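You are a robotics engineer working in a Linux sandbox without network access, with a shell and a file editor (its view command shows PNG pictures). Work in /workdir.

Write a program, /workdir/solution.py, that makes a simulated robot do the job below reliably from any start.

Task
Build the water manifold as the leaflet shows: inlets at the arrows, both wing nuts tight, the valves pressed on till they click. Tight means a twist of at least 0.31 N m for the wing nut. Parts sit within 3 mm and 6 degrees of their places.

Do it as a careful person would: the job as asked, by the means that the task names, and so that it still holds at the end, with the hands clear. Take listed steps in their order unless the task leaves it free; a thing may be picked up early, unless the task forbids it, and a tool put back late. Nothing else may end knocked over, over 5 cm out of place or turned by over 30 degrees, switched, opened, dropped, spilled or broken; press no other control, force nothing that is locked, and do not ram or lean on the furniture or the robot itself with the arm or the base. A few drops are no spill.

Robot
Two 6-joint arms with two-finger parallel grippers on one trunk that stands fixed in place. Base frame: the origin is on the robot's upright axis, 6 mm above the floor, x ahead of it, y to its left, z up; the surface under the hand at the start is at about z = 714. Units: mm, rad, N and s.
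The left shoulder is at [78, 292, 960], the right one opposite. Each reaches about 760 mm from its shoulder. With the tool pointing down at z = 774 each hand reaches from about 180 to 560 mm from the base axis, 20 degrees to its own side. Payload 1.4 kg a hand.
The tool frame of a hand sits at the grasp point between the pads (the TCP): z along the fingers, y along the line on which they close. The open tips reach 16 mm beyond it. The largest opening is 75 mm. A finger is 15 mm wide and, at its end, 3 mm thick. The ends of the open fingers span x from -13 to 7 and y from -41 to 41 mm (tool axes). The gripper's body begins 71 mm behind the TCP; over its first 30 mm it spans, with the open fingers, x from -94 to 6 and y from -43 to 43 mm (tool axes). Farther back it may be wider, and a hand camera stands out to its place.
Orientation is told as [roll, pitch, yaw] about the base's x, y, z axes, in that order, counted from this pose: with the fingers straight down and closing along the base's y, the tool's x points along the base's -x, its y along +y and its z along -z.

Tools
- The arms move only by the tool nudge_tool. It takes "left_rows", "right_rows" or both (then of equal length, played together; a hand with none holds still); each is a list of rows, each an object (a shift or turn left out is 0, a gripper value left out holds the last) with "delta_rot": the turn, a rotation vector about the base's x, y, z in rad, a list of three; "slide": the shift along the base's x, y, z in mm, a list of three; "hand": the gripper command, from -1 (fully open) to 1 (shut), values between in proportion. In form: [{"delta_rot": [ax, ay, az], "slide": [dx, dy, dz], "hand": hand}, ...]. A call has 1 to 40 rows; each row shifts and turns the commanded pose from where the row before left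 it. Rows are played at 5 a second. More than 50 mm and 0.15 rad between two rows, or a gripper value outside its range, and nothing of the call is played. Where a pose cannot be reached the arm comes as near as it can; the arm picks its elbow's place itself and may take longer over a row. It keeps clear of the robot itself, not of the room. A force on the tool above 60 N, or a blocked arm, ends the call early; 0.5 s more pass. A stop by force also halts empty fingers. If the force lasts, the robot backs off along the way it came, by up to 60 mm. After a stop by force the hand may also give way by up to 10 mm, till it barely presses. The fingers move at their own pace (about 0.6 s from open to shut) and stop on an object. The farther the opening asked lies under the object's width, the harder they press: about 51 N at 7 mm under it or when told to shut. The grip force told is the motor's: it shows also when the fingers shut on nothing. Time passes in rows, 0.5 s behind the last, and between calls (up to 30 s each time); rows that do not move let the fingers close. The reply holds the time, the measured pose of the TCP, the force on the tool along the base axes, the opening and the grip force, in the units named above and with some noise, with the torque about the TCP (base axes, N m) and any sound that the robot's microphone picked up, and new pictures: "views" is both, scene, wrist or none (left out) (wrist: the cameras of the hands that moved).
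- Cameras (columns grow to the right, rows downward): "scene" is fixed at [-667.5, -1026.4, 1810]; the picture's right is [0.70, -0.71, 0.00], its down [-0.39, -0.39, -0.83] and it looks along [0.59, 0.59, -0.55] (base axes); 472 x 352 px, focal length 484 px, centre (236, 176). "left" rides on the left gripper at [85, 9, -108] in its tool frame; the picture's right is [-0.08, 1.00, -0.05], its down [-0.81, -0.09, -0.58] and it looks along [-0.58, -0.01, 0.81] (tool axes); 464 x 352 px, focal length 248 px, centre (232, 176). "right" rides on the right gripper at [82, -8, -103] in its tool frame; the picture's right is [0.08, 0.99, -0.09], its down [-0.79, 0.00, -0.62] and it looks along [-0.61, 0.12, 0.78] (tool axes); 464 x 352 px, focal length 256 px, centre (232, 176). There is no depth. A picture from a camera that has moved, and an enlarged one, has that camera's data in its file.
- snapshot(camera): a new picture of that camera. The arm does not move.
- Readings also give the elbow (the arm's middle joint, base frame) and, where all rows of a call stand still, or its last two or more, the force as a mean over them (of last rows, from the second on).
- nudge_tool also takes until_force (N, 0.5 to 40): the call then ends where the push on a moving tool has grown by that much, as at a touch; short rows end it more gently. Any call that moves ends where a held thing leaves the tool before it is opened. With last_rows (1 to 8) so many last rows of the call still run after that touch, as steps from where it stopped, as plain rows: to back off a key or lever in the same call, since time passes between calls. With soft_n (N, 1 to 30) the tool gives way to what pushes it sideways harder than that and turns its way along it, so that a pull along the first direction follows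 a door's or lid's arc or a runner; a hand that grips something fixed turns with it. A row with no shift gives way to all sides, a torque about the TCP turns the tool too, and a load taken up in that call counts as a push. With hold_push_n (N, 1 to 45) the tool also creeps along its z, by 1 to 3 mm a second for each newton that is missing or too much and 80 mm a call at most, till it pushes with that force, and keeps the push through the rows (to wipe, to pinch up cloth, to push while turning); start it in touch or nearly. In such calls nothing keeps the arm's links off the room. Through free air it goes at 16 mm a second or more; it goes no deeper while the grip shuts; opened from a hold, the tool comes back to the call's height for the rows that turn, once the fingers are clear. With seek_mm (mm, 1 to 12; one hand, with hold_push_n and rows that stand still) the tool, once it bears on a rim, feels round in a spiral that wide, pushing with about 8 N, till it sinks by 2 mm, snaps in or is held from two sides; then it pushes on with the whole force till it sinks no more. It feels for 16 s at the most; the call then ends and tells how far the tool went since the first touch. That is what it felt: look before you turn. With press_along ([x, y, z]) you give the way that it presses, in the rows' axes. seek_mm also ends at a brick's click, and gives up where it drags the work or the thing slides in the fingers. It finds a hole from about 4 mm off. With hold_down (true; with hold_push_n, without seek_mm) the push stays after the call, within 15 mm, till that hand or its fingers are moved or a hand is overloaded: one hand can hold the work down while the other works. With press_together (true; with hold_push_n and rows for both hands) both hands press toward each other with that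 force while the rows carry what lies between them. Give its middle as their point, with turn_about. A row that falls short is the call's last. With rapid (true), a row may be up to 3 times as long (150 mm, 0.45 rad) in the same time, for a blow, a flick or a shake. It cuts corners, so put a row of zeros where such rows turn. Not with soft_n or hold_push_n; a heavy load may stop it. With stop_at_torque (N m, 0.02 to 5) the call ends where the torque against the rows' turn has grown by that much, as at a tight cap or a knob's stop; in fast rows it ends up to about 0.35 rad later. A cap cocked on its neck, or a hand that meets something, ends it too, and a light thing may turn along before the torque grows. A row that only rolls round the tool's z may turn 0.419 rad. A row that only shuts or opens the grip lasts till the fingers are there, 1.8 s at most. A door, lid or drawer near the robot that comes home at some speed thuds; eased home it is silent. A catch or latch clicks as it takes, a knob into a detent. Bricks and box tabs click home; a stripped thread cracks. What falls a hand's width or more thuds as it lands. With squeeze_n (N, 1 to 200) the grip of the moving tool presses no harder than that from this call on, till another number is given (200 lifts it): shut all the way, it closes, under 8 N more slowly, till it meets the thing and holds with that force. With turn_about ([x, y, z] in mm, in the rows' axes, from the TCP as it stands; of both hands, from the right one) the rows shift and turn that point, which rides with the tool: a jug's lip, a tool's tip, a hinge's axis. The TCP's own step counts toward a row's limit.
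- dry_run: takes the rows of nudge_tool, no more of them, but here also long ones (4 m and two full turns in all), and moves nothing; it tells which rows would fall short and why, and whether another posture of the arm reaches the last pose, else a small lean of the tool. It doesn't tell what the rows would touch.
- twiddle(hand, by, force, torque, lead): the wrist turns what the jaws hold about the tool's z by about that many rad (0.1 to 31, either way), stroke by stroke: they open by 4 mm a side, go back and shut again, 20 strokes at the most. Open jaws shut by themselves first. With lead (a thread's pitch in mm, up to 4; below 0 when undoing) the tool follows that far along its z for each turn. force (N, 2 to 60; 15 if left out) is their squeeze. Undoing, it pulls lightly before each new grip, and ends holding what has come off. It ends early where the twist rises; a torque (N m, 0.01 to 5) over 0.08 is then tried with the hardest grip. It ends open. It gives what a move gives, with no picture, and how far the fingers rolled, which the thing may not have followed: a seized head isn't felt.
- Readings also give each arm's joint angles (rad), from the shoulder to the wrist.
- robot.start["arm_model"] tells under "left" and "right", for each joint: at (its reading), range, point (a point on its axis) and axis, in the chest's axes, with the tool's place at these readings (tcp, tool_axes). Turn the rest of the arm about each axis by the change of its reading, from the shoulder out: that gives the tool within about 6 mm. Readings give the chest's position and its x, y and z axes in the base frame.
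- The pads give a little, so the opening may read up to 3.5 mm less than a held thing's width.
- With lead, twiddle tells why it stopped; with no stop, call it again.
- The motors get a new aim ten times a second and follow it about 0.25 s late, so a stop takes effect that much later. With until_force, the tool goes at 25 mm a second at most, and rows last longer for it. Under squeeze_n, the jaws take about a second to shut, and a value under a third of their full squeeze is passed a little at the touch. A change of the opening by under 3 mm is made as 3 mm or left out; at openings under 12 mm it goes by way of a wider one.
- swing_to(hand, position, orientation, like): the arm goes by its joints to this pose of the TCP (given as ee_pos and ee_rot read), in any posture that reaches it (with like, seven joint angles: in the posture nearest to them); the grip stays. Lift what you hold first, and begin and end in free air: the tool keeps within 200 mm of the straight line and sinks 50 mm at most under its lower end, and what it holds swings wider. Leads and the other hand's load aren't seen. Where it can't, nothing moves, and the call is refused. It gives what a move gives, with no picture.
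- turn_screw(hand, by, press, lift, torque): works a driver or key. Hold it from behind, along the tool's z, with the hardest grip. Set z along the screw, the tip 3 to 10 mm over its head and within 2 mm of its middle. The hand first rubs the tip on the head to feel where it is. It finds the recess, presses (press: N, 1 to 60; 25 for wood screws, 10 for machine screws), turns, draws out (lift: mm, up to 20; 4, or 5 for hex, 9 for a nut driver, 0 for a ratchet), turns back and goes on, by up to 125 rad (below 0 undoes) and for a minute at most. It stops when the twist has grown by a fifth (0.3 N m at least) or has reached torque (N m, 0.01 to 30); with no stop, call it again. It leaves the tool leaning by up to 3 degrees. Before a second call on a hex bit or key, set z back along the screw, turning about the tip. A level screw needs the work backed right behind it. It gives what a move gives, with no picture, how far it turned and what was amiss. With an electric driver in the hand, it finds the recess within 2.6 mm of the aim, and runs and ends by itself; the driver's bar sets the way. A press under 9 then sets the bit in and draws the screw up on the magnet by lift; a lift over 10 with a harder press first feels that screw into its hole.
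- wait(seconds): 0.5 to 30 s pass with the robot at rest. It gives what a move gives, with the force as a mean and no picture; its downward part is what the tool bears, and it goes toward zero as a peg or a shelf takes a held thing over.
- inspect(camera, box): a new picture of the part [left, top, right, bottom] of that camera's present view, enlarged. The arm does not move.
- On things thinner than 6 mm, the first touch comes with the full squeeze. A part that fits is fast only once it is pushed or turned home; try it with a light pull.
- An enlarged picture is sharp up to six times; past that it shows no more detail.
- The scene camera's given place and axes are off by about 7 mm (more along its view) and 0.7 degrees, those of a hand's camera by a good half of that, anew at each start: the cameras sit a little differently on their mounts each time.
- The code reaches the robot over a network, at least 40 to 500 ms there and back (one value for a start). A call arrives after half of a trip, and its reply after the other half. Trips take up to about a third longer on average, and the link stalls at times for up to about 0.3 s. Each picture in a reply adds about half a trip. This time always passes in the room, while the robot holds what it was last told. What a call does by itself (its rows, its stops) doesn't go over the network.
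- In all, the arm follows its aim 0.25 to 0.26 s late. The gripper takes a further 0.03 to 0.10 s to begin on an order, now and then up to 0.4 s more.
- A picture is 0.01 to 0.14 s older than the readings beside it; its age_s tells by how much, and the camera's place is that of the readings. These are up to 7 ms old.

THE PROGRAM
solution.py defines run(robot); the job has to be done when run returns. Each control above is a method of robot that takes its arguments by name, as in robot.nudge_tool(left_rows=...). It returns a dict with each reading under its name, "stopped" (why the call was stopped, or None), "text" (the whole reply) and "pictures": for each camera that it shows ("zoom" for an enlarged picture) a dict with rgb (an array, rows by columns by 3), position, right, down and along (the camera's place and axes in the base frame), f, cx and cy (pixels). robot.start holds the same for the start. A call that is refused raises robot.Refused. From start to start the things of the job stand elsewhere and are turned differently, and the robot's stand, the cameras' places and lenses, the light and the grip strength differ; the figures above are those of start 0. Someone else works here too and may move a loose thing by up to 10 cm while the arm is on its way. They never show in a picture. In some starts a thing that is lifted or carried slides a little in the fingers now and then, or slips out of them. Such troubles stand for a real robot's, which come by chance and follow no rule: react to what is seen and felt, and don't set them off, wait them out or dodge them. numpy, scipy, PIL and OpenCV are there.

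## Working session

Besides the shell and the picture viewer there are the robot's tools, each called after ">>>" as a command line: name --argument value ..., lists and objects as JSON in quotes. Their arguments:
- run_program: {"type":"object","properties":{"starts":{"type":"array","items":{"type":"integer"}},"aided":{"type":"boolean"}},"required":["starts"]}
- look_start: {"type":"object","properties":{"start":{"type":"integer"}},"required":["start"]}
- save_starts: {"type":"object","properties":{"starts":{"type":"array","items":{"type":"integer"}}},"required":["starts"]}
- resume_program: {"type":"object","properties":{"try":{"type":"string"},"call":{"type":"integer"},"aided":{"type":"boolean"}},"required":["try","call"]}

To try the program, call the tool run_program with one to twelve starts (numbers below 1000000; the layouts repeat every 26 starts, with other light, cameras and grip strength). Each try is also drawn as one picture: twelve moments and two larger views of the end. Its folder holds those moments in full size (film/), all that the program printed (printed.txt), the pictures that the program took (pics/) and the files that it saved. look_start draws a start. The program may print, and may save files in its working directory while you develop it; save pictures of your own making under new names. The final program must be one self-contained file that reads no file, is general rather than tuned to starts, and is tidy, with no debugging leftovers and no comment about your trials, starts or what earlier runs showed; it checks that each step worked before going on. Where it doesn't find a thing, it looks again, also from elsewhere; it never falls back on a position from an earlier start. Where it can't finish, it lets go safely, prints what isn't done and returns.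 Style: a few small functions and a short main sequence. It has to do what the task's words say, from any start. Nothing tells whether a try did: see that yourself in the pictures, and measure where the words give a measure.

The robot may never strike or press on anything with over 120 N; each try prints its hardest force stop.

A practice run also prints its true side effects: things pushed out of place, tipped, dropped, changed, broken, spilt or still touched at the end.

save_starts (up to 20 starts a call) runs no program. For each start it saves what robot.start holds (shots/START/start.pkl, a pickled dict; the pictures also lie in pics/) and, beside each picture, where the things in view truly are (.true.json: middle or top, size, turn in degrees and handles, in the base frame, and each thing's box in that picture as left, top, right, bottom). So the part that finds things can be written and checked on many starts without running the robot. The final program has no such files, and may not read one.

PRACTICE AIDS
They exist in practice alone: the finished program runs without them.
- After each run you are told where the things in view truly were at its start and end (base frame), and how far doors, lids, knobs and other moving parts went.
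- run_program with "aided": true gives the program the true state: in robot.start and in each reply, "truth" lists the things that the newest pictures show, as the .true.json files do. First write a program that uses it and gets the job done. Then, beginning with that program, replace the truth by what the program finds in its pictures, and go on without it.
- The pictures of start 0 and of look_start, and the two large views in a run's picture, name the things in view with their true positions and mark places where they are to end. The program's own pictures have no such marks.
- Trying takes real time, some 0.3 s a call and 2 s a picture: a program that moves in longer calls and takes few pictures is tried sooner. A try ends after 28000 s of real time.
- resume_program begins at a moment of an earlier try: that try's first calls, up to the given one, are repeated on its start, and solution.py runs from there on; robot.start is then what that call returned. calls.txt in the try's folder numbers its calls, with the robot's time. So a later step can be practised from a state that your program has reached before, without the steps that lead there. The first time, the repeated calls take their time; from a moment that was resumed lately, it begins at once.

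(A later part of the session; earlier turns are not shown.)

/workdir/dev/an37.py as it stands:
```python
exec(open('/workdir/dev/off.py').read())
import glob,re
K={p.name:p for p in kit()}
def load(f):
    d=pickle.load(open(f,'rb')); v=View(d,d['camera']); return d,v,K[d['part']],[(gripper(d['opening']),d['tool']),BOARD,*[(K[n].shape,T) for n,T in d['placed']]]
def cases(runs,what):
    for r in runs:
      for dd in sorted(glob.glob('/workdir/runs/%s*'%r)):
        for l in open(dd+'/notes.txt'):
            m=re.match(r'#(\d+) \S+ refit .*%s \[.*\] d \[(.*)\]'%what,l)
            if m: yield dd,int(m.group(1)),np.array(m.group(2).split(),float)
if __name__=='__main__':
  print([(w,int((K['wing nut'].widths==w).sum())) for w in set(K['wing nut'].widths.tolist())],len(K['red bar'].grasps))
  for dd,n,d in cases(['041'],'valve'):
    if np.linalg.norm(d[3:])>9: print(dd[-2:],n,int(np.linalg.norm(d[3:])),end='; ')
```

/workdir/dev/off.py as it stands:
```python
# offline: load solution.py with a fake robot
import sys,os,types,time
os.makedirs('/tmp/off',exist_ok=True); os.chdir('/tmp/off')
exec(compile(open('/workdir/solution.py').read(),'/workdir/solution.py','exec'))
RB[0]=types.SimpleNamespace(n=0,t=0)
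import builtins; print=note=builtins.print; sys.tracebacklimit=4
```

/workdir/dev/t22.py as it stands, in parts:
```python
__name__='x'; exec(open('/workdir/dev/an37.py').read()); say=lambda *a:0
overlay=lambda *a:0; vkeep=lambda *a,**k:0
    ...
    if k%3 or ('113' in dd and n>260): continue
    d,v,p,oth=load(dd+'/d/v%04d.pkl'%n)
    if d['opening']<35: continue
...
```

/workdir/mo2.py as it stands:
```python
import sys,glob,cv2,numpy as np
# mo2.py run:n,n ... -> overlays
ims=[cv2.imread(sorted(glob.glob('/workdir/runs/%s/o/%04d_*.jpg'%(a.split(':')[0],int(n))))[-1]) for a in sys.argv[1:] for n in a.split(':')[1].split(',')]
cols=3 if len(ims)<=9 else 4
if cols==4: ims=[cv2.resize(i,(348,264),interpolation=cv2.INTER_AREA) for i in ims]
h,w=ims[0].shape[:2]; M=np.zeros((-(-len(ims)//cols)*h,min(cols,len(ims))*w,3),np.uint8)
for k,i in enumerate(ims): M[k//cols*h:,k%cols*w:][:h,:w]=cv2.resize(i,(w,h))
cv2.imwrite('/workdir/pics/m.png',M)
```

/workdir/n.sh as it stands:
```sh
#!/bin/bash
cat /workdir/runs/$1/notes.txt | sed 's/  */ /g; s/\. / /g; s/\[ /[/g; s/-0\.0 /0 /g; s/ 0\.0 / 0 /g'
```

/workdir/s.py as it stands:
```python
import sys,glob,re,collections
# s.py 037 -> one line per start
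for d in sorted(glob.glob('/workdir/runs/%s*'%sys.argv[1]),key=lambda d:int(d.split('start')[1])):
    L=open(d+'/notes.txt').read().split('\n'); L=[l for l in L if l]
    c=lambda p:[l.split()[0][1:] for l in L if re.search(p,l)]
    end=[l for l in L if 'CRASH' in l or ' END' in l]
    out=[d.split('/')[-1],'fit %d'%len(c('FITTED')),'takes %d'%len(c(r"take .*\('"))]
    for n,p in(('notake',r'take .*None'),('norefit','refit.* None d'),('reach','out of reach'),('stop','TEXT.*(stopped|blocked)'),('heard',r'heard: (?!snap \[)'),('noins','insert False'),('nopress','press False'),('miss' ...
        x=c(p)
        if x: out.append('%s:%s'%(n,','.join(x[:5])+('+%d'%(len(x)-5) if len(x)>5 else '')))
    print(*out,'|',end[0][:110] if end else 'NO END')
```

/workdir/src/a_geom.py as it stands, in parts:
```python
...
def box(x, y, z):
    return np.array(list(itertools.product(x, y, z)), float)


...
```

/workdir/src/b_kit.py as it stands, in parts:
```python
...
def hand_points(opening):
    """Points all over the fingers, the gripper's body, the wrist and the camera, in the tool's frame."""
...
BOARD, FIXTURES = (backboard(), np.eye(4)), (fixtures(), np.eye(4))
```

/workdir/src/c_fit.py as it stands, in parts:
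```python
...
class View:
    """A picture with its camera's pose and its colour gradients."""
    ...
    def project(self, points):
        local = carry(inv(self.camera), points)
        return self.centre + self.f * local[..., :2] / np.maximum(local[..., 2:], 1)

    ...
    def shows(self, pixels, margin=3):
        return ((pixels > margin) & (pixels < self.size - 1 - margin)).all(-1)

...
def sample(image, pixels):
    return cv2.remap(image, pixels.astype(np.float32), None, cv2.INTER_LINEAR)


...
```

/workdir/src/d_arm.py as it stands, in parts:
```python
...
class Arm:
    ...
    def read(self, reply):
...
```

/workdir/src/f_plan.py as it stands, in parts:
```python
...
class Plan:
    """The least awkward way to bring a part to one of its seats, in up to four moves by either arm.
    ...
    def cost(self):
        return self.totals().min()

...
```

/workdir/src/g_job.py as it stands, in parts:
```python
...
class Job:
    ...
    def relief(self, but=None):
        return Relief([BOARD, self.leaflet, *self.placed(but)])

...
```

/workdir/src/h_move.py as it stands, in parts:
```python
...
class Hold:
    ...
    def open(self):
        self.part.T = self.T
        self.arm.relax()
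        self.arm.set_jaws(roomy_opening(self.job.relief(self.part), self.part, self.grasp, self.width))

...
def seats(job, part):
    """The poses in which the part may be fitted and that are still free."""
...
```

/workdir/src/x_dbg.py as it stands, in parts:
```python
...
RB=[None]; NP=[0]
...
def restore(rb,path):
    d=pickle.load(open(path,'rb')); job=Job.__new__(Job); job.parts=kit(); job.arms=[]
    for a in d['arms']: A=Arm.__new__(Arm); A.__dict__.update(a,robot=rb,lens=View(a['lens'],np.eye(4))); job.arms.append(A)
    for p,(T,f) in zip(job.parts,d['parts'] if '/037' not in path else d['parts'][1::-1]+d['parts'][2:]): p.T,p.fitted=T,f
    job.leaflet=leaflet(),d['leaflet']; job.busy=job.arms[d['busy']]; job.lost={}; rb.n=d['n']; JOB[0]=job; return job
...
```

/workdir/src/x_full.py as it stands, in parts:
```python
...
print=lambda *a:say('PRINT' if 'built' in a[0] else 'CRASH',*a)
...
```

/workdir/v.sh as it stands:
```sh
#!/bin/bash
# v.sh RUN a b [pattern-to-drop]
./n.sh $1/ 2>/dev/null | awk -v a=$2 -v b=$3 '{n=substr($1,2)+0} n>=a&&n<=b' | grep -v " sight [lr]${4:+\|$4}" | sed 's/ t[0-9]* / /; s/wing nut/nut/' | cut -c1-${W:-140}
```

>>> run_program --starts '[131,133,135,137,139,143,145,147,148,149,152,155]'

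```text
start 131: the program ran to its end; ended at 2550 s after 1138 calls; force stops 0; side effects: none; picture: runs/049_start131/film.png
truly, at the start (base frame, mm): red manifold bar middle [489.0, 123.0, 750.0], turned -177.0 degrees; blue manifold bar middle [512.0, -286.0, 750.0], turned -177.0 degrees; clamp strap middle [530.0, 195.0, 740.0], turned 81.0 degrees; clamp strap middle [560.0, -341.0, 740.0], turned -95.0 degrees; wing nut middle [422.0, 320.0, 719.0], turned 93.0 degrees; wing nut middle [393.0, -363.0, 734.0], turned -30.0 degrees; red valve middle [503.0, 276.0, 736.0], turned 57.0 degrees; red valve middle [560.0, 306.0, 725.0], turned 124.0 degrees; blue valve middle [552.0, -384.0, 754.0], turned -70.0 degrees; blue valve middle [610.0, -380.0, 754.0], turned -99.0 degrees; work light middle [266.0, -767.0, 881.0], turned -41.0 degrees; manifold backboard middle [501.0, -81.0, 762.0], turned -87.0 degrees; manifold job board middle [501.0, -81.0, 724.0], turned -87.0 degrees; work light battery middle [177.0, -874.0, 1027.0], turned -41.0 degrees
truly, at the end (base frame, mm): red manifold bar middle [542.0, -72.0, 773.0], turned -87.0 degrees; blue manifold bar middle [459.0, -76.0, 773.0], turned -87.0 degrees; clamp strap middle [496.0, 14.0, 780.0], turned 93.0 degrees; clamp strap middle [507.0, -176.0, 780.0], turned -87.0 degrees; wing nut middle [496.0, 13.0, 795.0], turned -89.0 degrees; wing nut middle [506.0, -176.0, 795.0], turned -62.0 degrees; red valve middle [535.0, -35.0, 811.0], turned -90.0 degrees; red valve middle [540.0, -125.0, 811.0], turned -87.0 degrees; blue valve middle [457.0, -130.0, 811.0], turned -87.0 degrees; blue valve middle [452.0, -40.0, 811.0], turned -88.0 degrees

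start 133: the program ran to its end; ended at 3785 s after 1621 calls; force stops 0; side effects: none; picture: runs/049_start133/film.png
truly, at the start (base frame, mm): red manifold bar middle [511.0, 264.0, 760.0], turned -174.0 degrees; blue manifold bar middle [555.0, -144.0, 760.0], turned -174.0 degrees; clamp strap middle [531.0, 322.0, 749.0], turned 98.0 degrees; clamp strap middle [601.0, -193.0, 749.0], turned 90.0 degrees; wing nut middle [415.0, 373.0, 743.0], turned 152.0 degrees; wing nut middle [529.0, -249.0, 743.0], turned -143.0 degrees; red valve middle [539.0, 443.0, 731.0], turned -79.0 degrees; red valve middle [583.0, 453.0, 737.0], turned 124.0 degrees; blue valve middle [603.0, -230.0, 763.0], turned -80.0 degrees; blue valve middle [765.0, -256.0, 731.0], turned 163.0 degrees; work light middle [334.0, -637.0, 890.0], turned -38.0 degrees; manifold backboard middle [533.0, 60.0, 771.0], turned -84.0 degrees; manifold job board middle [533.0, 60.0, 734.0], turned -84.0 degrees
truly, at the end (base frame, mm): red manifold bar middle [568.0, 68.0, 783.0], turned -85.0 degrees; blue manifold bar middle [485.0, 62.0, 783.0], turned -85.0 degrees; clamp strap middle [519.0, 152.0, 790.0], turned 94.0 degrees; clamp strap middle [534.0, -37.0, 790.0], turned 95.0 degrees; wing nut middle [519.0, 152.0, 804.0], turned -67.0 degrees; wing nut middle [535.0, -38.0, 804.0], turned -154.0 degrees; red valve middle [560.0, 104.0, 820.0], turned -85.0 degrees; red valve middle [567.0, 14.0, 820.0], turned -86.0 degrees; blue valve middle [484.0, 9.0, 820.0], turned -85.0 degrees; blue valve middle [716.0, -371.0, 731.0], turned -155.0 degrees; work light middle [334.0, -637.0, 890.0], turned -38.0 degrees

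start 135: the program ran to its end; ended at 2877 s after 1213 calls; force stops 0; side effects: none; picture: runs/049_start135/film.png
truly, at the start (base frame, mm): red manifold bar middle [520.0, 107.0, 765.0], turned 179.0 degrees; blue manifold bar middle [511.0, -303.0, 765.0], turned 179.0 degrees; clamp strap middle [567.0, 155.0, 755.0], turned 81.0 degrees; clamp strap middle [555.0, -361.0, 755.0], turned -77.0 degrees; wing nut middle [454.0, 213.0, 749.0], turned 8.0 degrees; wing nut middle [425.0, -355.0, 749.0], turned 127.0 degrees; red valve middle [495.0, 302.0, 737.0], turned 176.0 degrees; red valve middle [584.0, 226.0, 752.0], turned 178.0 degrees; blue valve middle [549.0, -398.0, 769.0], turned -77.0 degrees; blue valve middle [664.0, -410.0, 737.0], turned -11.0 degrees; work light middle [229.0, -764.0, 895.0], turned -45.0 degrees
truly, at the end (base frame, mm): red manifold bar middle [558.0, -92.0, 788.0], turned -91.0 degrees; blue manifold bar middle [473.0, -89.0, 788.0], turned -91.0 degrees; clamp strap middle [517.0, -3.0, 795.0], turned 89.0 degrees; clamp strap middle [514.0, -193.0, 795.0], turned -92.0 degrees; wing nut middle [517.0, -3.0, 810.0], turned -74.0 degrees; wing nut middle [513.0, -193.0, 810.0], turned 141.0 degrees; red valve middle [551.0, -145.0, 826.0], turned -93.0 degrees; red valve middle [553.0, -55.0, 826.0], turned -91.0 degrees; blue valve middle [467.0, -142.0, 826.0], turned -91.0 degrees; blue valve middle [469.0, -52.0, 826.0], turned -91.0 degrees

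start 137: the program ran to its end; ended at 3028 s after 1377 calls; force stops 0; side effects: none; picture: runs/049_start137/film.png
truly, at the start (base frame, mm): red manifold bar middle [528.0, 140.0, 756.0], turned -175.0 degrees; blue manifold bar middle [564.0, -269.0, 756.0], turned -175.0 degrees; clamp strap middle [565.0, 219.0, 742.0], turned 129.0 degrees; clamp strap middle [618.0, -311.0, 745.0], turned 96.0 degrees; wing nut middle [424.0, 258.0, 739.0], turned -111.0 degrees; wing nut middle [486.0, -331.0, 739.0], turned -171.0 degrees; red valve middle [482.0, 333.0, 727.0], turned 163.0 degrees; red valve middle [546.0, 355.0, 727.0], turned -68.0 degrees; blue valve middle [585.0, -402.0, 759.0], turned -70.0 degrees; blue valve middle [683.0, -433.0, 727.0], turned -80.0 degrees; work light middle [333.0, -757.0, 886.0], turned -39.0 degrees; work light battery middle [247.0, -867.0, 1032.0], turned -39.0 degrees; manifold backboard middle [546.0, -65.0, 767.0], turned -85.0 degrees
truly, at the end (base frame, mm): red manifold bar middle [586.0, -53.0, 779.0], turned -85.0 degrees; blue manifold bar middle [502.0, -60.0, 779.0], turned -85.0 degrees; clamp strap middle [537.0, 30.0, 786.0], turned 95.0 degrees; clamp strap middle [553.0, -159.0, 786.0], turned 95.0 degrees; wing nut middle [537.0, 30.0, 801.0], turned 35.0 degrees; wing nut middle [553.0, -159.0, 800.0], turned -38.0 degrees; red valve middle [578.0, -16.0, 816.0], turned -85.0 degrees; red valve middle [586.0, -106.0, 816.0], turned -85.0 degrees; blue valve middle [501.0, -113.0, 816.0], turned -86.0 degrees; blue valve middle [494.0, -24.0, 816.0], turned -86.0 degrees; work light switch middle [319.0, -774.0, 1064.0], turned to 25.0 degrees (shut -25.0, open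 25.0)
truly, parts that move: work light switch turns from -25 (shut) to 25 (open) degrees: 25 at the start, 25 to 25 on the way, 25 at the end

start 139: the program ran to its end; ended at 2573 s after 1152 calls; force stops 0; side effects: none; picture: runs/049_start139/film.png
truly, at the start (base frame, mm): red manifold bar middle [526.0, -217.0, 750.0], turned -178.0 degrees; blue manifold bar middle [512.0, 193.0, 750.0], turned -178.0 degrees; clamp strap middle [533.0, 255.0, 739.0], turned 102.0 degrees; clamp strap middle [573.0, -273.0, 739.0], turned -88.0 degrees; wing nut middle [439.0, 364.0, 718.0], turned -69.0 degrees; wing nut middle [496.0, -351.0, 736.0], turned -147.0 degrees; red valve middle [534.0, 388.0, 721.0], turned -51.0 degrees; red valve middle [593.0, 372.0, 721.0], turned -120.0 degrees; blue valve middle [560.0, -333.0, 753.0], turned -88.0 degrees; blue valve middle [683.0, -326.0, 728.0], turned 71.0 degrees; work light middle [270.0, -693.0, 880.0], turned -42.0 degrees
truly, at the end (base frame, mm): red manifold bar middle [561.0, -4.0, 772.0], turned -88.0 degrees; blue manifold bar middle [477.0, -7.0, 772.0], turned -88.0 degrees; clamp strap middle [516.0, 82.0, 780.0], turned 92.0 degrees; clamp strap middle [523.0, -108.0, 780.0], turned -89.0 degrees; wing nut middle [516.0, 82.0, 794.0], turned -36.0 degrees; wing nut middle [522.0, -108.0, 794.0], turned 88.0 degrees; red valve middle [555.0, 33.0, 810.0], turned -88.0 degrees; red valve middle [558.0, -57.0, 810.0], turned -88.0 degrees; blue valve middle [474.0, -60.0, 810.0], turned -88.0 degrees; blue valve middle [471.0, 30.0, 810.0], turned -89.0 degrees; work light switch middle [256.0, -709.0, 1058.0], turned to 25.0 degrees (shut -25.0, open 25.0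); work light middle [270.0, -693.0, 880.0], turned -42.0 degrees
truly, parts that move: work light switch turns from -25 (shut) to 25 (open) degrees: 25 at the start, 25 to 25 on the way, 25 at the end

start 143: the program ran to its end; ended at 3050 s after 1318 calls; force stops 0; side effects: none; picture: runs/049_start143/film.png
truly, at the start (base frame, mm): red manifold bar middle [392.0, 212.0, 755.0], turned -177.0 degrees; blue manifold bar middle [416.0, -197.0, 755.0], turned -177.0 degrees; clamp strap middle [424.0, 282.0, 745.0], turned 95.0 degrees; clamp strap middle [442.0, -250.0, 743.0], turned 110.0 degrees; wing nut middle [315.0, 387.0, 724.0], turned 155.0 degrees; wing nut middle [315.0, -261.0, 739.0], turned -150.0 degrees; red valve middle [439.0, 424.0, 727.0], turned 179.0 degrees; red valve middle [526.0, 381.0, 732.0], turned 49.0 degrees; blue valve middle [458.0, -297.0, 759.0], turned -81.0 degrees; blue valve middle [560.0, -302.0, 739.0], turned 21.0 degrees; manifold backboard middle [404.0, 8.0, 766.0], turned -87.0 degrees; manifold job board middle [404.0, 8.0, 729.0], turned -87.0 degrees; work light middle [170.0, -679.0, 885.0], turned -41.0 degrees
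truly, at the end (base frame, mm): red manifold bar middle [445.0, 19.0, 778.0], turned -87.0 degrees; blue manifold bar middle [362.0, 15.0, 778.0], turned -87.0 degrees; clamp strap middle [399.0, 104.0, 785.0], turned 93.0 degrees; clamp strap middle [409.0, -86.0, 785.0], turned 93.0 degrees; wing nut middle [399.0, 104.0, 800.0], turned 133.0 degrees; wing nut middle [409.0, -86.0, 800.0], turned 90.0 degrees; red valve middle [443.0, -34.0, 816.0], turned -86.0 degrees; red valve middle [438.0, 56.0, 816.0], turned -87.0 degrees; blue valve middle [360.0, -38.0, 816.0], turned -86.0 degrees; blue valve middle [355.0, 52.0, 816.0], turned -87.0 degrees; work light middle [170.0, -679.0, 885.0], turned -41.0 degrees

start 145: the program ran to its end; ended at 2630 s after 1169 calls; force stops 0; side effects: none; picture: runs/049_start145/film.png
truly, at the start (base frame, mm): red manifold bar middle [483.0, 174.0, 758.0], turned -178.0 degrees; blue manifold bar middle [498.0, -236.0, 758.0], turned -178.0 degrees; clamp strap middle [524.0, 257.0, 744.0], turned 85.0 degrees; clamp strap middle [549.0, -304.0, 747.0], turned 89.0 degrees; wing nut middle [474.0, 344.0, 727.0], turned -7.0 degrees; wing nut middle [414.0, -331.0, 742.0], turned -161.0 degrees; red valve middle [533.0, 357.0, 730.0], turned -137.0 degrees; red valve middle [619.0, 358.0, 729.0], turned -107.0 degrees; blue valve middle [533.0, -352.0, 761.0], turned -88.0 degrees; blue valve middle [612.0, -378.0, 746.0], turned -142.0 degrees; manifold backboard middle [491.0, -31.0, 769.0], turned -88.0 degrees; manifold job board middle [491.0, -31.0, 732.0], turned -88.0 degrees; work light middle [243.0, -712.0, 888.0], turned -42.0 degrees; work light battery middle [152.0,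 -817.0, 1034.0], turned -42.0 degrees
truly, at the end (base frame, mm): red manifold bar middle [533.0, -21.0, 781.0], turned -88.0 degrees; blue manifold bar middle [449.0, -24.0, 781.0], turned -88.0 degrees; clamp strap middle [487.0, 64.0, 788.0], turned 92.0 degrees; clamp strap middle [494.0, -127.0, 788.0], turned 92.0 degrees; wing nut middle [488.0, 63.0, 803.0], turned -79.0 degrees; wing nut middle [495.0, -127.0, 803.0], turned 61.0 degrees; red valve middle [530.0, -74.0, 818.0], turned -88.0 degrees; red valve middle [527.0, 16.0, 818.0], turned -89.0 degrees; blue valve middle [443.0, 12.0, 818.0], turned -88.0 degrees; work light battery middle [152.0, -817.0, 1034.0], turned -42.0 degrees; work light middle [243.0, -712.0, 888.0], turned -42.0 degrees

start 147: the program ran to its end; ended at 2421 s after 1167 calls; force stops 0; side effects: none; picture: runs/049_start147/film.png
truly, at the start (base frame, mm): red manifold bar middle [525.0, -258.0, 761.0], turned 175.0 degrees; blue manifold bar middle [545.0, 151.0, 761.0], turned 173.0 degrees; clamp strap middle [606.0, 198.0, 751.0], turned 80.0 degrees; clamp strap middle [568.0, -312.0, 751.0], turned -98.0 degrees; wing nut middle [470.0, 335.0, 730.0], turned -12.0 degrees; wing nut middle [467.0, -324.0, 745.0], turned -80.0 degrees; red valve middle [538.0, 261.0, 750.0], turned -150.0 degrees; red valve middle [654.0, 237.0, 748.0], turned 10.0 degrees; blue valve middle [515.0, -381.0, 765.0], turned -111.0 degrees; blue valve middle [614.0, -384.0, 765.0], turned -95.0 degrees; work light middle [210.0, -697.0, 891.0], turned -49.0 degrees; work light battery middle [106.0, -789.0, 1038.0], turned -49.0 degrees
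truly, at the end (base frame, mm): red manifold bar middle [587.0, -51.0, 784.0], turned -96.0 degrees; blue manifold bar middle [503.0, -42.0, 784.0], turned -96.0 degrees; clamp strap middle [553.0, 40.0, 791.0], turned 85.0 degrees; clamp strap middle [535.0, -149.0, 791.0], turned -96.0 degrees; wing nut middle [553.0, 40.0, 806.0], turned -147.0 degrees; wing nut middle [535.0, -149.0, 806.0], turned 170.0 degrees; red valve middle [577.0, -104.0, 822.0], turned -95.0 degrees; red valve middle [586.0, -14.0, 822.0], turned -97.0 degrees; blue valve middle [493.0, -94.0, 822.0], turned -95.0 degrees; blue valve middle [501.0, -4.0, 822.0], turned -96.0 degrees; work light battery middle [106.0, -789.0, 1038.0], turned -49.0 degrees; work light middle [210.0, -697.0, 891.0], turned -49.0 degrees

start 148: the program ran to its end; ended at 2613 s after 1136 calls; force stops 0; side effects: none; picture: runs/049_start148/film.png
truly, at the start (base frame, mm): red manifold bar middle [457.0, -234.0, 760.0], turned -180.0 degrees; blue manifold bar middle [455.0, 176.0, 760.0], turned -180.0 degrees; clamp strap middle [499.0, 233.0, 749.0], turned -90.0 degrees; clamp strap middle [499.0, -312.0, 746.0], turned -73.0 degrees; wing nut middle [374.0, 338.0, 732.0], turned -42.0 degrees; wing nut middle [390.0, -326.0, 743.0], turned -9.0 degrees; red valve middle [482.0, 356.0, 737.0], turned 14.0 degrees; red valve middle [559.0, 361.0, 731.0], turned 82.0 degrees; blue valve middle [463.0, -362.0, 763.0], turned -74.0 degrees; blue valve middle [574.0, -399.0, 742.0], turned -54.0 degrees; manifold backboard middle [456.0, -29.0, 771.0], turned -90.0 degrees; manifold job board middle [456.0, -29.0, 734.0], turned -90.0 degrees; manifold leaflet middle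 [713.0, 24.0, 854.0], turned -87.0 degrees
truly, at the end (base frame, mm): red manifold bar middle [498.0, -20.0, 783.0], turned -90.0 degrees; blue manifold bar middle [414.0, -20.0, 783.0], turned -90.0 degrees; clamp strap middle [456.0, 67.0, 790.0], turned -90.0 degrees; clamp strap middle [457.0, -124.0, 790.0], turned -90.0 degrees; wing nut middle [455.0, 66.0, 804.0], turned -79.0 degrees; wing nut middle [456.0, -124.0, 804.0], turned 105.0 degrees; red valve middle [493.0, 17.0, 820.0], turned -90.0 degrees; red valve middle [493.0, -73.0, 820.0], turned -90.0 degrees; blue valve middle [409.0, -73.0, 820.0], turned -90.0 degrees; blue valve middle [409.0, 17.0, 820.0], turned -90.0 degrees; work light battery middle [93.0, -805.0, 1036.0], turned -44.0 degrees; work light middle [187.0, -703.0, 890.0], turned -44.0 degrees

start 149: the program did not end by itself; ended at 770 s after 412 calls; force stops 0; side effects: none; picture: runs/049_start149/film.png
truly, at the start (base frame, mm): red manifold bar middle [454.0, 276.0, 768.0], turned -178.0 degrees; blue manifold bar middle [467.0, -133.0, 768.0], turned -178.0 degrees; clamp strap middle [500.0, 349.0, 758.0], turned 100.0 degrees; clamp strap middle [514.0, -189.0, 758.0], turned -88.0 degrees; wing nut middle [382.0, 461.0, 737.0], turned -119.0 degrees; wing nut middle [360.0, -199.0, 752.0], turned 145.0 degrees; red valve middle [402.0, 372.0, 755.0], turned -135.0 degrees; red valve middle [468.0, 493.0, 740.0], turned 29.0 degrees; blue valve middle [472.0, -245.0, 772.0], turned -97.0 degrees; blue valve middle [590.0, -298.0, 748.0], turned -51.0 degrees; work light middle [209.0, -608.0, 898.0], turned -42.0 degrees; manifold backboard middle [460.0, 71.0, 779.0], turned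 -88.0 degrees; work light battery middle [118.0, -713.0, 1045.0], turned -42.0 degrees; manifold job board middle [460.0, 71.0, 742.0], turned -88.0 degrees
truly, at the end (base frame, mm): red manifold bar middle [502.0, 82.0, 791.0], turned -88.0 degrees; blue manifold bar middle [418.0, 79.0, 791.0], turned -88.0 degrees; clamp strap middle [457.0, 167.0, 799.0], turned 92.0 degrees; clamp strap middle [454.0, -163.0, 750.0], turned -48.0 degrees; wing nut middle [382.0, 461.0, 737.0], turned -119.0 degrees; red valve middle [401.0, 372.0, 755.0], turned -134.0 degrees; red valve middle [468.0, 493.0, 740.0], turned 29.0 degrees; blue valve middle [474.0, -245.0, 772.0], turned -97.0 degrees; blue valve middle [591.0, -300.0, 747.0], turned -54.0 degrees; manifold backboard middle [460.0, 72.0, 779.0], turned -88.0 degrees; manifold job board middle [460.0, 72.0, 742.0], turned -88.0 degrees; manifold leaflet middle [713.0, 117.0, 862.0], turned -87.0 degrees

start 152: the program ran to its end; ended at 3095 s after 1377 calls; force stops 0; side effects: none; picture: runs/049_start152/film.png
truly, at the start (base frame, mm): red manifold bar middle [414.0, -195.0, 766.0], turned 4.0 degrees; blue manifold bar middle [387.0, 214.0, 766.0], turned -176.0 degrees; clamp strap middle [406.0, 266.0, 753.0], turned 90.0 degrees; clamp strap middle [441.0, -265.0, 753.0], turned 85.0 degrees; wing nut middle [281.0, 315.0, 749.0], turned 84.0 degrees; wing nut middle [327.0, -261.0, 749.0], turned 48.0 degrees; red valve middle [448.0, 369.0, 752.0], turned 33.0 degrees; red valve middle [490.0, 432.0, 737.0], turned 120.0 degrees; blue valve middle [452.0, -310.0, 769.0], turned -86.0 degrees; blue valve middle [534.0, -356.0, 741.0], turned -74.0 degrees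; manifold backboard middle [401.0, 9.0, 777.0], turned -86.0 degrees; manifold job board middle [401.0, 9.0, 740.0], turned -86.0 degrees; manifold leaflet middle [652.0, 26.0, 860.0], turned -86.0 degrees
truly, at the end (base frame, mm): red manifold bar middle [442.0, 22.0, 788.0], turned -86.0 degrees; blue manifold bar middle [358.0, 17.0, 788.0], turned -86.0 degrees; clamp strap middle [394.0, 105.0, 796.0], turned 93.0 degrees; clamp strap middle [407.0, -84.0, 796.0], turned 93.0 degrees; wing nut middle [395.0, 105.0, 810.0], turned -123.0 degrees; wing nut middle [407.0, -84.0, 810.0], turned -87.0 degrees; red valve middle [435.0, 58.0, 826.0], turned -85.0 degrees; red valve middle [440.0, -31.0, 826.0], turned -85.0 degrees; blue valve middle [357.0, -37.0, 826.0], turned -85.0 degrees; blue valve middle [351.0, 53.0, 826.0], turned -87.0 degrees; work light middle [172.0, -679.0, 896.0], turned -40.0 degrees

start 155: the program ran to its end; ended at 2233 s after 993 calls; force stops 0; side effects: none; picture: runs/049_start155/film.png
truly, at the start (base frame, mm): red manifold bar middle [452.0, 242.0, 767.0], turned -178.0 degrees; blue manifold bar middle [468.0, -167.0, 767.0], turned -178.0 degrees; clamp strap middle [491.0, 314.0, 753.0], turned -109.0 degrees; clamp strap middle [514.0, -218.0, 757.0], turned 84.0 degrees; wing nut middle [374.0, 310.0, 751.0], turned -175.0 degrees; wing nut middle [375.0, -251.0, 751.0], turned -34.0 degrees; red valve middle [425.0, 432.0, 739.0], turned -166.0 degrees; red valve middle [504.0, 424.0, 739.0], turned 99.0 degrees; blue valve middle [490.0, -273.0, 771.0], turned -79.0 degrees; blue valve middle [549.0, -276.0, 771.0], turned -107.0 degrees; work light middle [213.0, -644.0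, 898.0], turned -42.0 degrees; manifold backboard middle [460.0, 37.0, 779.0], turned -88.0 degrees; manifold job board middle [460.0, 37.0, 741.0], turned -88.0 degrees; work light battery middle [123.0, -750.0, 1044.0], turned -42.0 degrees
truly, at the end (base frame, mm): red manifold bar middle [501.0, 48.0, 790.0], turned -88.0 degrees; blue manifold bar middle [418.0, 45.0, 790.0], turned -88.0 degrees; clamp strap middle [457.0, 133.0, 798.0], turned -88.0 degrees; clamp strap middle [463.0, -57.0, 798.0], turned 92.0 degrees; wing nut middle [457.0, 133.0, 812.0], turned 52.0 degrees; wing nut middle [464.0, -57.0, 812.0], turned 14.0 degrees; red valve middle [495.0, 85.0, 828.0], turned -87.0 degrees; red valve middle [498.0, -5.0, 828.0], turned -88.0 degrees; blue valve middle [415.0, -8.0, 828.0], turned -88.0 degrees; blue valve middle [411.0, 82.0, 828.0], turned -88.0 degrees; work light battery middle [123.0, -750.0, 1044.0], turned -42.0 degrees; work light middle [213.0, -644.0, 898.0], turned -42.0 degrees
```

```bash
cd /workdir && python3 s.py 049 2>&1 | tail -14 | cut -c1-240
```

```text
049_start131 fit 10 takes 18 notake:255 norefit:178,634 stop:206,281,598 slip:206,281,598 | #1138 t2549 END
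049_start133 fit 9 takes 19 notake:386,407,1603,1619 norefit:1493 reach:193,195 noins:189,329 miss:962,1179 | #1620 t3778 CRASH Stopped: a blue valve could not be fitted. Not fitted: blue valve
049_start135 fit 10 takes 17 notake:262 norefit:69,72 stop:146,594,1063 slip:146,594,1063 | #1213 t2877 END
049_start137 fit 10 takes 18 norefit:67,109,127,144,180+2 noins:177 miss:676 | #1377 t3028 END
049_start139 fit 10 takes 17 stop:605 slip:605 | #1152 t2573 END
049_start143 fit 10 takes 19 norefit:155,175,189,192,722+2 noins:186,456 | #1318 t3050 END
049_start145 fit 10 takes 19 stop:209,230,286 slip:209,230,286 | #1169 t2630 END
049_start147 fit 10 takes 18 norefit:584 miss:303,505,638,752,774+2 | #1167 t2421 END
049_start148 fit 10 takes 19 norefit:533,536,554 reach:550 | #1136 t2613 END
049_start149 fit 3 takes 5 notake:261,279,297,316,331+4 norefit:44 | NO END
049_start152 fit 10 takes 23 notake:755,776,798,820 reach:753,796 stop:325,604,644,711 slip:325,604,644,711 | #1377 t3095 END
049_start155 fit 10 takes 16 | #993 t2233 END
```

```bash
cd /workdir && tail -c 600 runs/049_start149/printed.txt; ls runs/049_start149; tail -3 runs/049_start149/calls.txt; W=130 ./v.sh 049_start149 225 420 "sight\|wiggle\|lower" 2>&1 | tail -40; echo; W=130 ./v.sh 049_start133 1380 1630 "sight\|wiggle\|lower\|search\|descend\|refit" 2>&1 | tail -40
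```

```text
calls.log
calls.txt
d
film
film.png
notes.txt
o
pics
printed.txt
solution.py
410 768.7 s nudge_tool
411 768.7 s inspect
412 770.2 s nudge_tool
#295 descend failed [0.6 0 8.4 0.1 -0.4 0.0]
#297 take strap None
#301 search strap [-16.1 -235.1 0.6 -0.4 0.1 -140.1] 0.89 vis 1.00
#301 plan strap [-16.1 -235.1 0.1 -0.4 0.1 -140.1] 2.42
#304 refit strap [-15.7 -233.7 0.3 -4.6 0.4 -140.2] d [0.4 1.4 0.2 3.4 2.4 -0.0] 1.00
#307 refit strap [-15.3 -234.5 0.3 -1.0 0.4 -140.3] d [0.5 -0.8 -0.9 -2.7 -2.3 -0.2] 0.84
#310 refit strap [-15.9 -233.0 -0.3 -5.3 0.8 -140.3] d [-0.6 1.4 -1.0 3.5 2.5 0.1] 1.00
#313 refit strap [-15.5 -234.3 0 -1.2 0.5 -140.2] d [0.3 -1.3 -1.7 -3.4 -2.4 0.0] 0.90
#316 refit strap [-15.7 -233.2 0 -5.3 0.6 -140.3] d [-0.1 1.1 -0.7 3.3 2.6 0.0] 1.00
#316 take strap None
#317 plan strap [-15.7 -233.2 1.4 -5.3 0.6 -140.3] 2.47
#320 refit strap [-15.4 -233.0 -1.5 -3.2 0.9 -140.4] d [0.3 0.1 -2.9 -1.4 -1.6 -0.2] 1.00
#329 descend failed [-0.5 -0.1 10.1 -0.1 0.3 0.1]
#331 take strap None
#335 search strap [-15.8 -235.1 0.3 0 0.2 -140.1] 0.90 vis 1.00
#335 plan strap [-15.8 -235.1 0.2 0 0.2 -140.1] 2.42
#338 refit strap [-15.7 -233.1 0.4 -5.2 0.6 -140.3] d [0.1 2.0 0.1 4.3 3.0 -0.2] 1.00
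#341 refit strap [-15.2 -233.0 -1.2 -3.4 1.0 -140.5] d [0.5 0.1 -2.7 -1.2 -1.4 -0.3] 1.00
#350 descend failed [-1.4 -0.3 9.0 -0.1 0.2 -0.2]
#352 take strap None
#356 search strap [-16.6 -235.0 1.3 0.8 0.1 39.7] 0.89 vis 1.00
#356 plan strap [-16.6 -235.0 0.2 0.8 0.1 39.7] 2.42
#359 refit strap [-15.9 -233.2 0.4 5.0 -0.5 39.7] d [0.7 1.9 0.2 3.6 2.2 -0.0] 1.00
#368 descend failed [0.3 1.2 8.8 0.2 0 0.1]
#370 take strap None
#374 search strap [-15.9 -235.0 0.4 0.1 -0.4 39.9] 0.89 vis 1.00
#374 plan strap [-15.9 -235.0 0.4 0.1 -0.4 39.9] 2.43
#377 refit strap [-15.4 -232.9 0.5 4.9 -0.6 39.8] d [0.5 2.1 0.1 3.8 2.8 -0.1] 1.00
#379 refit strap [-14.9 -233.2 0.3 1.9 -0.6 39.7] d [0.5 -0.3 -1.1 -2.3 -1.9 -0.1] 0.88
#382 refit strap [-15.1 -231.7 0 6.8 -0.8 39.8] d [-0.2 1.5 -1.0 3.8 3.1 0.1] 1.00
#391 descend failed [3.6 -1.0 10.8 -0.5 -0.7 -0.2]
#393 take strap None
#397 search strap [-15.9 -234.8 0.3 -0.2 0.2 -140.1] 0.87 vis 1.00
#397 plan strap [-15.9 -234.8 0.2 -0.2 0.2 -140.1] 2.42
#400 refit strap [-15.6 -233.0 0 -4.5 0.3 -140.1] d [0.3 1.9 -0.3 3.4 2.6 -0.0] 1.00
#402 refit strap [-15.0 -234.0 0.3 -0.6 0.2 -140.1] d [0.6 -1.0 -0.7 -3.0 -2.4 -0.0] 0.81
#405 refit strap [-15.5 -232.3 -0.2 -5.6 0.7 -140.1] d [-0.5 1.7 -0.5 4.1 2.9 0.1] 1.00
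#408 refit strap [-15.0 -233.5 0.1 -1.6 0.4 -140.1] d [0.4 -1.2 -1.5 -3.2 -2.4 0.0] 0.88
#411 refit strap [-15.3 -231.9 -0.4 -6.3 0.5 -140.1] d [-0.3 1.5 -1.1 3.7 3.0 -0.0] 1.00
#411 take strap None

#1412 bear -36 [-2.0 0.8 -1.7 0 0.4 0.2] [-1.7 0 11.1] 23.0
#1413 bear -41 [-1.9 0.6 -2.0 -0.1 0.6 0.2] [-3 -0.7 12.4] 23.0
#1414 TEXT heard: snap []
#1414 bear -46 [-2.1 0 -4.6 -0.2 0.6 0.1] [-1.5 0.6 10.3] 23.0
#1415 press True [-41.8 -44.1 56.3 0 0 -179.9]
#1421 FITTED blue valve
#1421 plan blue valve [184.2 -363.9 -4.3 -87.8 16.2 -16.4] inf
#1421 PUSH blue valve [184.2 -363.9 -4.3 -87.8 16.2 -16.4] [190.2 -375.7 3.3 131.0 11.4 99.8] [167.6 -351.7 3.3 131.0 11.4 99.8]
#1440 plan blue valve [170.1 -352.0 0.1 -88.6 17.4 -15.8] inf
#1440 PUSH blue valve [170.1 -352.0 0.1 -88.6 17.4 -15.8] [148.1 -312.1 16.1 -150.9 -7.4 -76.9] [142.6 -351.8 16.1 -150.9 -7.4 -76
#1457 plan blue valve [171.9 -349.7 -4.3 -87.9 17.3 -14.8] inf
#1457 PUSH blue valve [171.9 -349.7 -4.3 -87.9 17.3 -14.8] [174.2 -284.7 11.9 -141.0 9.6 -71.6] [158.6 -318.7 11.9 -141.0 9.6 -71.
#1474 plan blue valve [174.4 -370.1 2.8 -88.3 15.9 -11.6] inf
#1474 PUSH blue valve [174.4 -370.1 2.8 -88.3 15.9 -11.6] [197.1 -304.2 7.6 -134.1 22.5 -110.4] [167.1 -334.1 7.6 -134.1 22.5 -110
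#1491 plan blue valve [177.0 -394.1 3.6 -88.2 23.0 0.7] inf
#1491 PUSH blue valve [177.0 -394.1 3.6 -88.2 23.0 0.7] [183.5 -407.5 16.6 134.1 22.5 110.4] [149.7 -389.2 16.6 134.1 22.5 110.4]
#1495 plan blue valve [168.9 -407.0 -3.2 -89.9 15.9 -1.3] inf
#1495 PUSH blue valve [168.9 -407.0 -3.2 -89.9 15.9 -1.3] [179.3 -341.3 3.6 -134.1 22.5 -110.4] [154.6 -373.5 3.6 -134.1 22.5 -110
#1509 plan blue valve [185.3 -422.7 -2.3 -91.0 14.9 7.5] inf
#1509 PUSH blue valve [185.3 -422.7 -2.3 -91.0 14.9 7.5] [162.9 -356.6 8.1 -134.1 22.5 -110.4] [134.6 -374.6 8.1 -134.1 22.5 -110.
#1528 plan blue valve [179.5 -422.0 2.1 -88.5 16.6 11.3] inf
#1528 PUSH blue valve [179.5 -422.0 2.1 -88.5 16.6 11.3] [165.6 -351.2 6.6 -134.1 22.5 -110.4] [135.1 -372.9 6.6 -134.1 22.5 -110.
#1540 plan blue valve [177.9 -423.8 2.3 -88.4 17.1 12.6] inf
#1540 PUSH blue valve [177.9 -423.8 2.3 -88.4 17.1 12.6] [143.2 -406.2 15.9 131.0 11.4 99.8] [127.7 -371.6 15.9 131.0 11.4 99.8]
#1552 plan blue valve [181.3 -424.1 -3.0 -90.2 16.5 9.8] inf
#1552 PUSH blue valve [181.3 -424.1 -3.0 -90.2 16.5 9.8] [175.9 -355.6 5.9 -134.1 22.5 -110.4] [140.9 -368.6 5.9 -134.1 22.5 -110.
#1564 plan blue valve [184.8 -427.8 -2.3 -91.0 16.6 10.0] inf
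#1564 PUSH blue valve [184.8 -427.8 -2.3 -91.0 16.6 10.0] [153.7 -425.6 5.9 -134.1 22.5 -80.4] [138.1 -389.8 5.9 -134.1 22.5 -80.4
#1576 plan blue valve [179.0 -428.0 1.8 -88.7 17.0 13.1] inf
#1576 PUSH blue valve [179.0 -428.0 1.8 -88.7 17.0 13.1] [177.8 -355.5 9.1 -140.0 0 -90.0] [141.2 -376.6 9.1 -140.0 0 -90.0]
#1588 plan blue valve [177.9 -431.1 1.6 -88.3 17.6 14.9] inf
#1588 PUSH blue valve [177.9 -431.1 1.6 -88.3 17.6 14.9] [177.3 -364.9 14.2 -134.1 22.5 -110.4] [151.0 -399.1 14.2 -134.1 22.5 -11
#1600 plan blue valve [181.0 -458.5 3.3 -88.8 16.7 22.1] 9.61
#1603 take blue valve None
#1604 plan blue valve [171.8 -469.5 -3.7 -89.1 17.6 21.3] inf
#1604 PUSH blue valve [171.8 -469.5 -3.7 -89.1 17.6 21.3] [173.7 -407.5 5.9 -140.0 0 -90.0] [149.9 -436.2 5.9 -140.0 0 -90.0]
#1616 plan blue valve [158.4 -479.8 2.5 -88.9 17.9 26.8] 9.00
#1619 take blue valve None
#1620 CRASH Stopped: a blue valve could not be fitted Not fitted: blue valve
#1621 END
```

```bash
cd /workdir && tail -c 300 runs/049_start149/calls.log; free -g | head -2; cat > dev/t25.py <<'E'
exec(open('/workdir/dev/off.py').read()); say=lambda *a:0
import resource
job=restore(RB[0],'/workdir/runs/049_start149/d/cp_0.pkl')
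for i,e in((0,200),(4,200),(2,200),(6,200),(2,470)):
    p=job.parts[i]; t=time.time(); pl=Plan(job.arms,p,job.relief(p),seats(job,p),[],e); print(p.name,len(p.grasps),e,'%.1fs'%(time.time()-t),resource.getrusage(0).ru_maxrss//1000,'MB',len(hand_points(24)),pl.cost(),pl.left[pl.left<99].sum())
E
python3 dev/t25.py 2>&1 | tail; W=130 ./v.sh 049_start149 205 282 "sight\|wiggle\|lower" 2>&1 | tail -22; python3 mo2.py 049_start149:301,304,320 2>&1 | tail -3
```

```text
g: 75.0
right_gripper_force: 0.1
right_joint angles: [0.265, 0.485, 0.0, 2.0, 0.187, 1.311, -0.391]
right_elbow: [197.8, -262.0, 1194.1]
right joints allow a turn about the tool's z of: [2.443, -1.571]
chest position: [0.0, 0.1, 960.1]
chest axes: [[1.0, 0.0, 0.0], [0.0, 1.0, 0.0], [0.0, 0.0, 1.0]]
               total        used        free      shared  buff/cache   available
Mem:               3           0           3           0           0           3
red bar 250 200 0.8s 207 MB 231 1.15593661865984 1140.914638578883
wing nut 192 200 0.8s 207 MB 231 7.654750757123766 1206.3250563444667
strap 540 200 3.1s 702 MB 231 0.5379560870368933 833.5668845332901
red valve 1334 200 2.4s 702 MB 231 5.136275977645949 1589.0481523940034
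strap 540 470 7.6s 1513 MB 231 0.5379560870368933 1987.8853322630077
#207 refit strap [44.7 -262.4 50.0 -7.0 1.7 179.4] d [-0.2 0.8 0.9 4.7 -1.4 -0.3] 0.91
#207 dest [-44.7 -267.6 0 0.0 0 -110.0] 161 3.7
#210 refit strap [-43.3 -268.6 45.9 -0.3 0 -110.2] d [-0.1 0.6 -1.1 0.1 0.7 0.1] 0.85
#210 dest [-44.7 -267.6 0 0.0 0 -110.0] 161 3.7
#219 refit strap [-42.2 -266.9 1.0 -0.4 0.5 -110.4] d [0.1 -0.4 -1.1 0.4 0.7 -0.3] 0.99
#219 plan strap [-42.2 -266.9 0.6 -0.4 0.5 -110.4] 0.38
#222 refit strap [-42.3 -266.3 -0.2 -2.0 0.8 -110.4] d [-0.2 0.6 -0.8 0.8 1.3 0.0] 1.00
#233 take strap ('right', '[0.8 0 18.2 -179.8 5.2 0.1]', 16.0, 15.3, '[-43.5 -269.0 60.3 177.8 5.6 -110.7]')
#235 refit strap [-44.6 -266.8 42.0 -7.5 1.3 -110.8] d [-0.7 1.1 -0.1 2.6 4.4 -0.2] 0.87
#235 dest [-19.1 -234.4 0 0.0 0 -140.0] 115 3.5
#238 refit strap [-19.3 -233.3 45.4 -0.3 1.1 -139.7] d [0.2 0.1 0.3 0.4 -1.0 -0.1] 0.89
#238 dest [-19.1 -234.4 0 0.0 0 -140.0] 115 3.5
#247 refit strap [-15.2 -235.0 -0.1 0 0.8 -140.1] d [0.1 -0.9 -2.4 0.5 0.2 -0.1] 0.97
#247 plan strap [-15.2 -235.0 0.9 0 0.8 -140.1] 0.42
#250 refit strap [-15.5 -233.0 -0.6 -3.6 1.1 -140.2] d [-0.2 2.1 -1.5 2.9 2.0 -0.1] 1.00
#259 descend failed [-0.5 -1.8 8.0 -0.3 0.2 -0.2]
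#261 take strap None
#265 search strap [-16.3 -235.0 0.3 0.4 0 39.9] 0.88 vis 1.00
#265 plan strap [-16.3 -235.0 0.1 0.4 0 39.9] 1.33
#268 refit strap [-15.6 -233.5 -0.6 3.0 -0.7 39.7] d [0.7 1.5 -0.7 2.5 1.2 -0.2] 1.00
#277 descend failed [-0.5 0.1 9.2 0 0.0 -0.0]
#279 take strap None
```

View /workdir/pics/m.png

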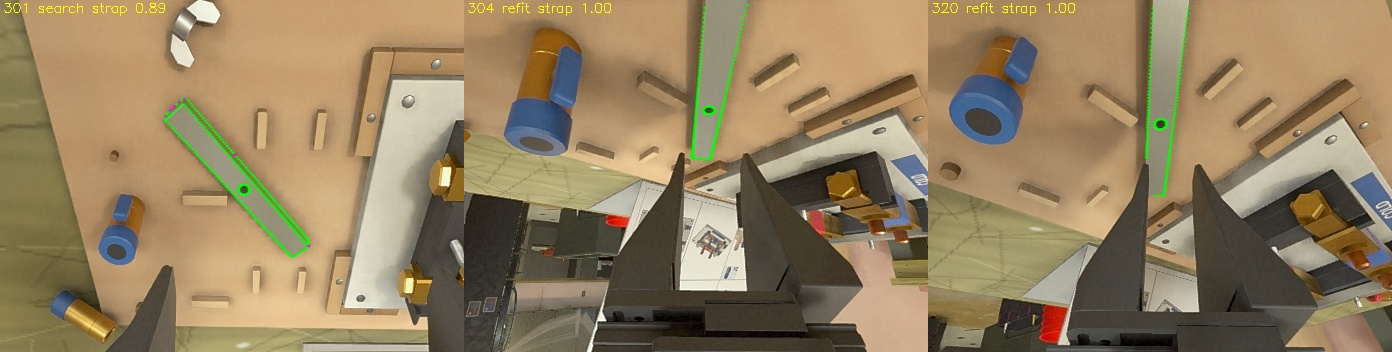

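```bash
cd /workdir/dev && cat > t26.py <<'E'
__name__='x'; exec(open('/workdir/dev/an37.py').read()); say=lambda *a:0
ims=[]
fs=['/workdir/runs/049_start149/d/v0301.pkl']
for dd in sorted(glob.glob('/workdir/runs/049_*'))[:5]:
    ns=[int(l.split()[0][1:]) for l in open(dd+'/notes.txt') if ' search strap' in l and float(l.split()[-3])>.8]
    fs.append(dd+'/d/v%04d.pkl'%ns[len(fs)%2])
for f in fs:
    d,v,_,oth=load(f); im=v.rgb.copy()
    for c in FIXTURES[0].corners[1:]:
        cv2.polylines(im,[cv2.convexHull(np.int32(v.project(c)))],True,(0,255,0),1)
    cv2.putText(im,f[-16:],(3,12),0,0.45,(255,255,0),1); ims.append(im)
cv2.imwrite('/workdir/pics/m.png',np.vstack([np.hstack(ims[:3]),np.hstack(ims[3:])])[...,::-1])
E
python3 t26.py 2>&1 | tail
```

```text
(no output)
```

View /workdir/pics/m.png

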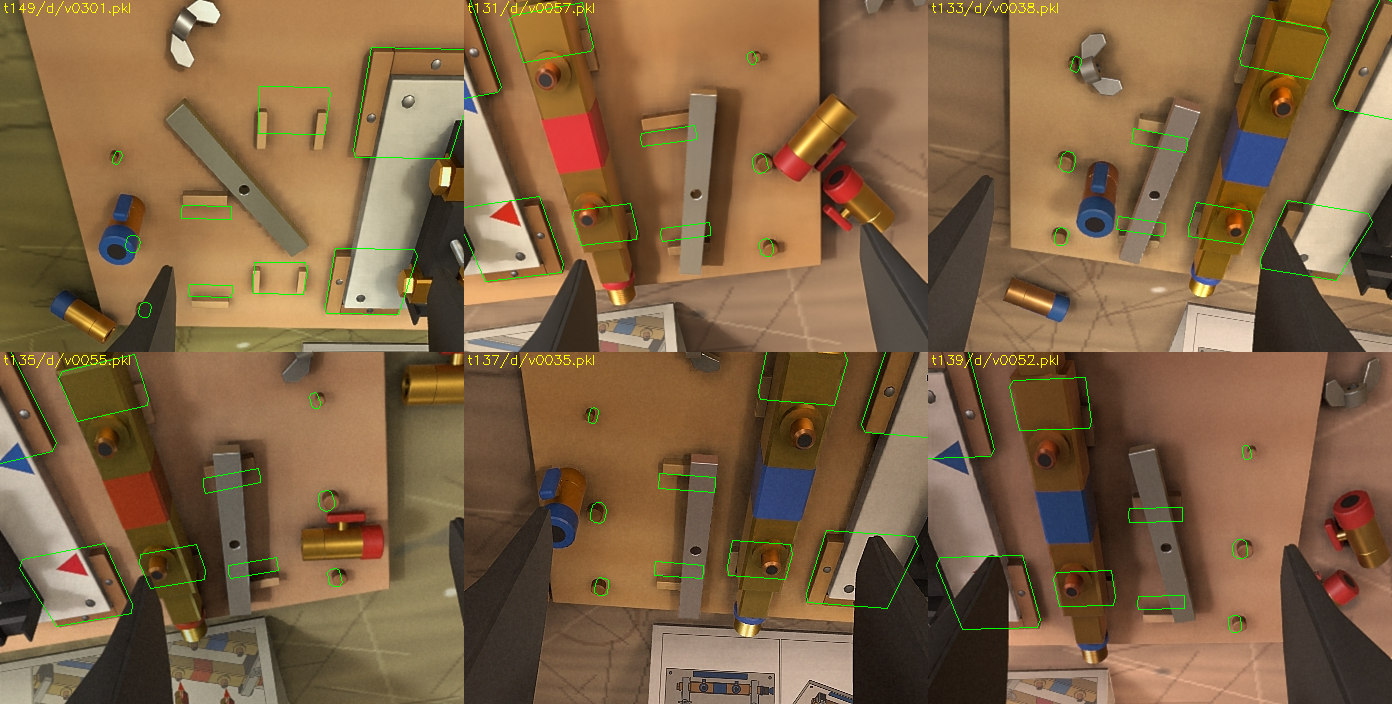

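```bash
cd /workdir/dev && cat > t27.py <<'E'
__name__='x'; exec(open('/workdir/dev/an37.py').read()); say=lambda *a:0
best=[]
for f in glob.glob('/workdir/runs/04[69]_*/d/v0[3-9]*.pkl'):
    d=pickle.load(open(f,'rb'))
    if d['f']<520 and d['camera'][2,3]>200:
        v=View(d,d['camera']); best.append((v.shows(v.project(box((-80,100),(180,330),(8,)))).sum(),f))
best.sort(); print(best[-2:])
ims=[]
for f,s in (('/workdir/runs/049_start149/d/v0301.pkl',-1),(best[-1][1],1)):
    d,v,_,oth=load(f); k=2.5
    xs=np.arange(-120,140,1/k); ys=s*np.arange(130,370,1/k)
    P=np.stack([*np.meshgrid(xs,ys),np.full((len(ys),len(xs)),8.)],-1)
    im=sample(v.rgb,v.project(P))
    for x in range(-100,140,20):
        cv2.putText(im,str(x),(int((x+120)*k)-10,10),0,0.35,(255,255,0),1)
        for y in range(140,370,20): cv2.circle(im,(int((x+120)*k),int((y-130)*k)),1,(0,0,255),-1); cv2.putText(im,str(y),(0,int((y-130)*k)+4),0,0.35,(255,255,0),1)
    ims.append(im)
cv2.imwrite('/workdir/pics/m.png',np.hstack(ims)[...,::-1])
E
python3 t27.py 2>&1 | tail
```

```text
[(np.int64(4), '/workdir/runs/049_start133/d/v0416.pkl'), (np.int64(4), '/workdir/runs/049_start133/d/v0418.pkl')]
```

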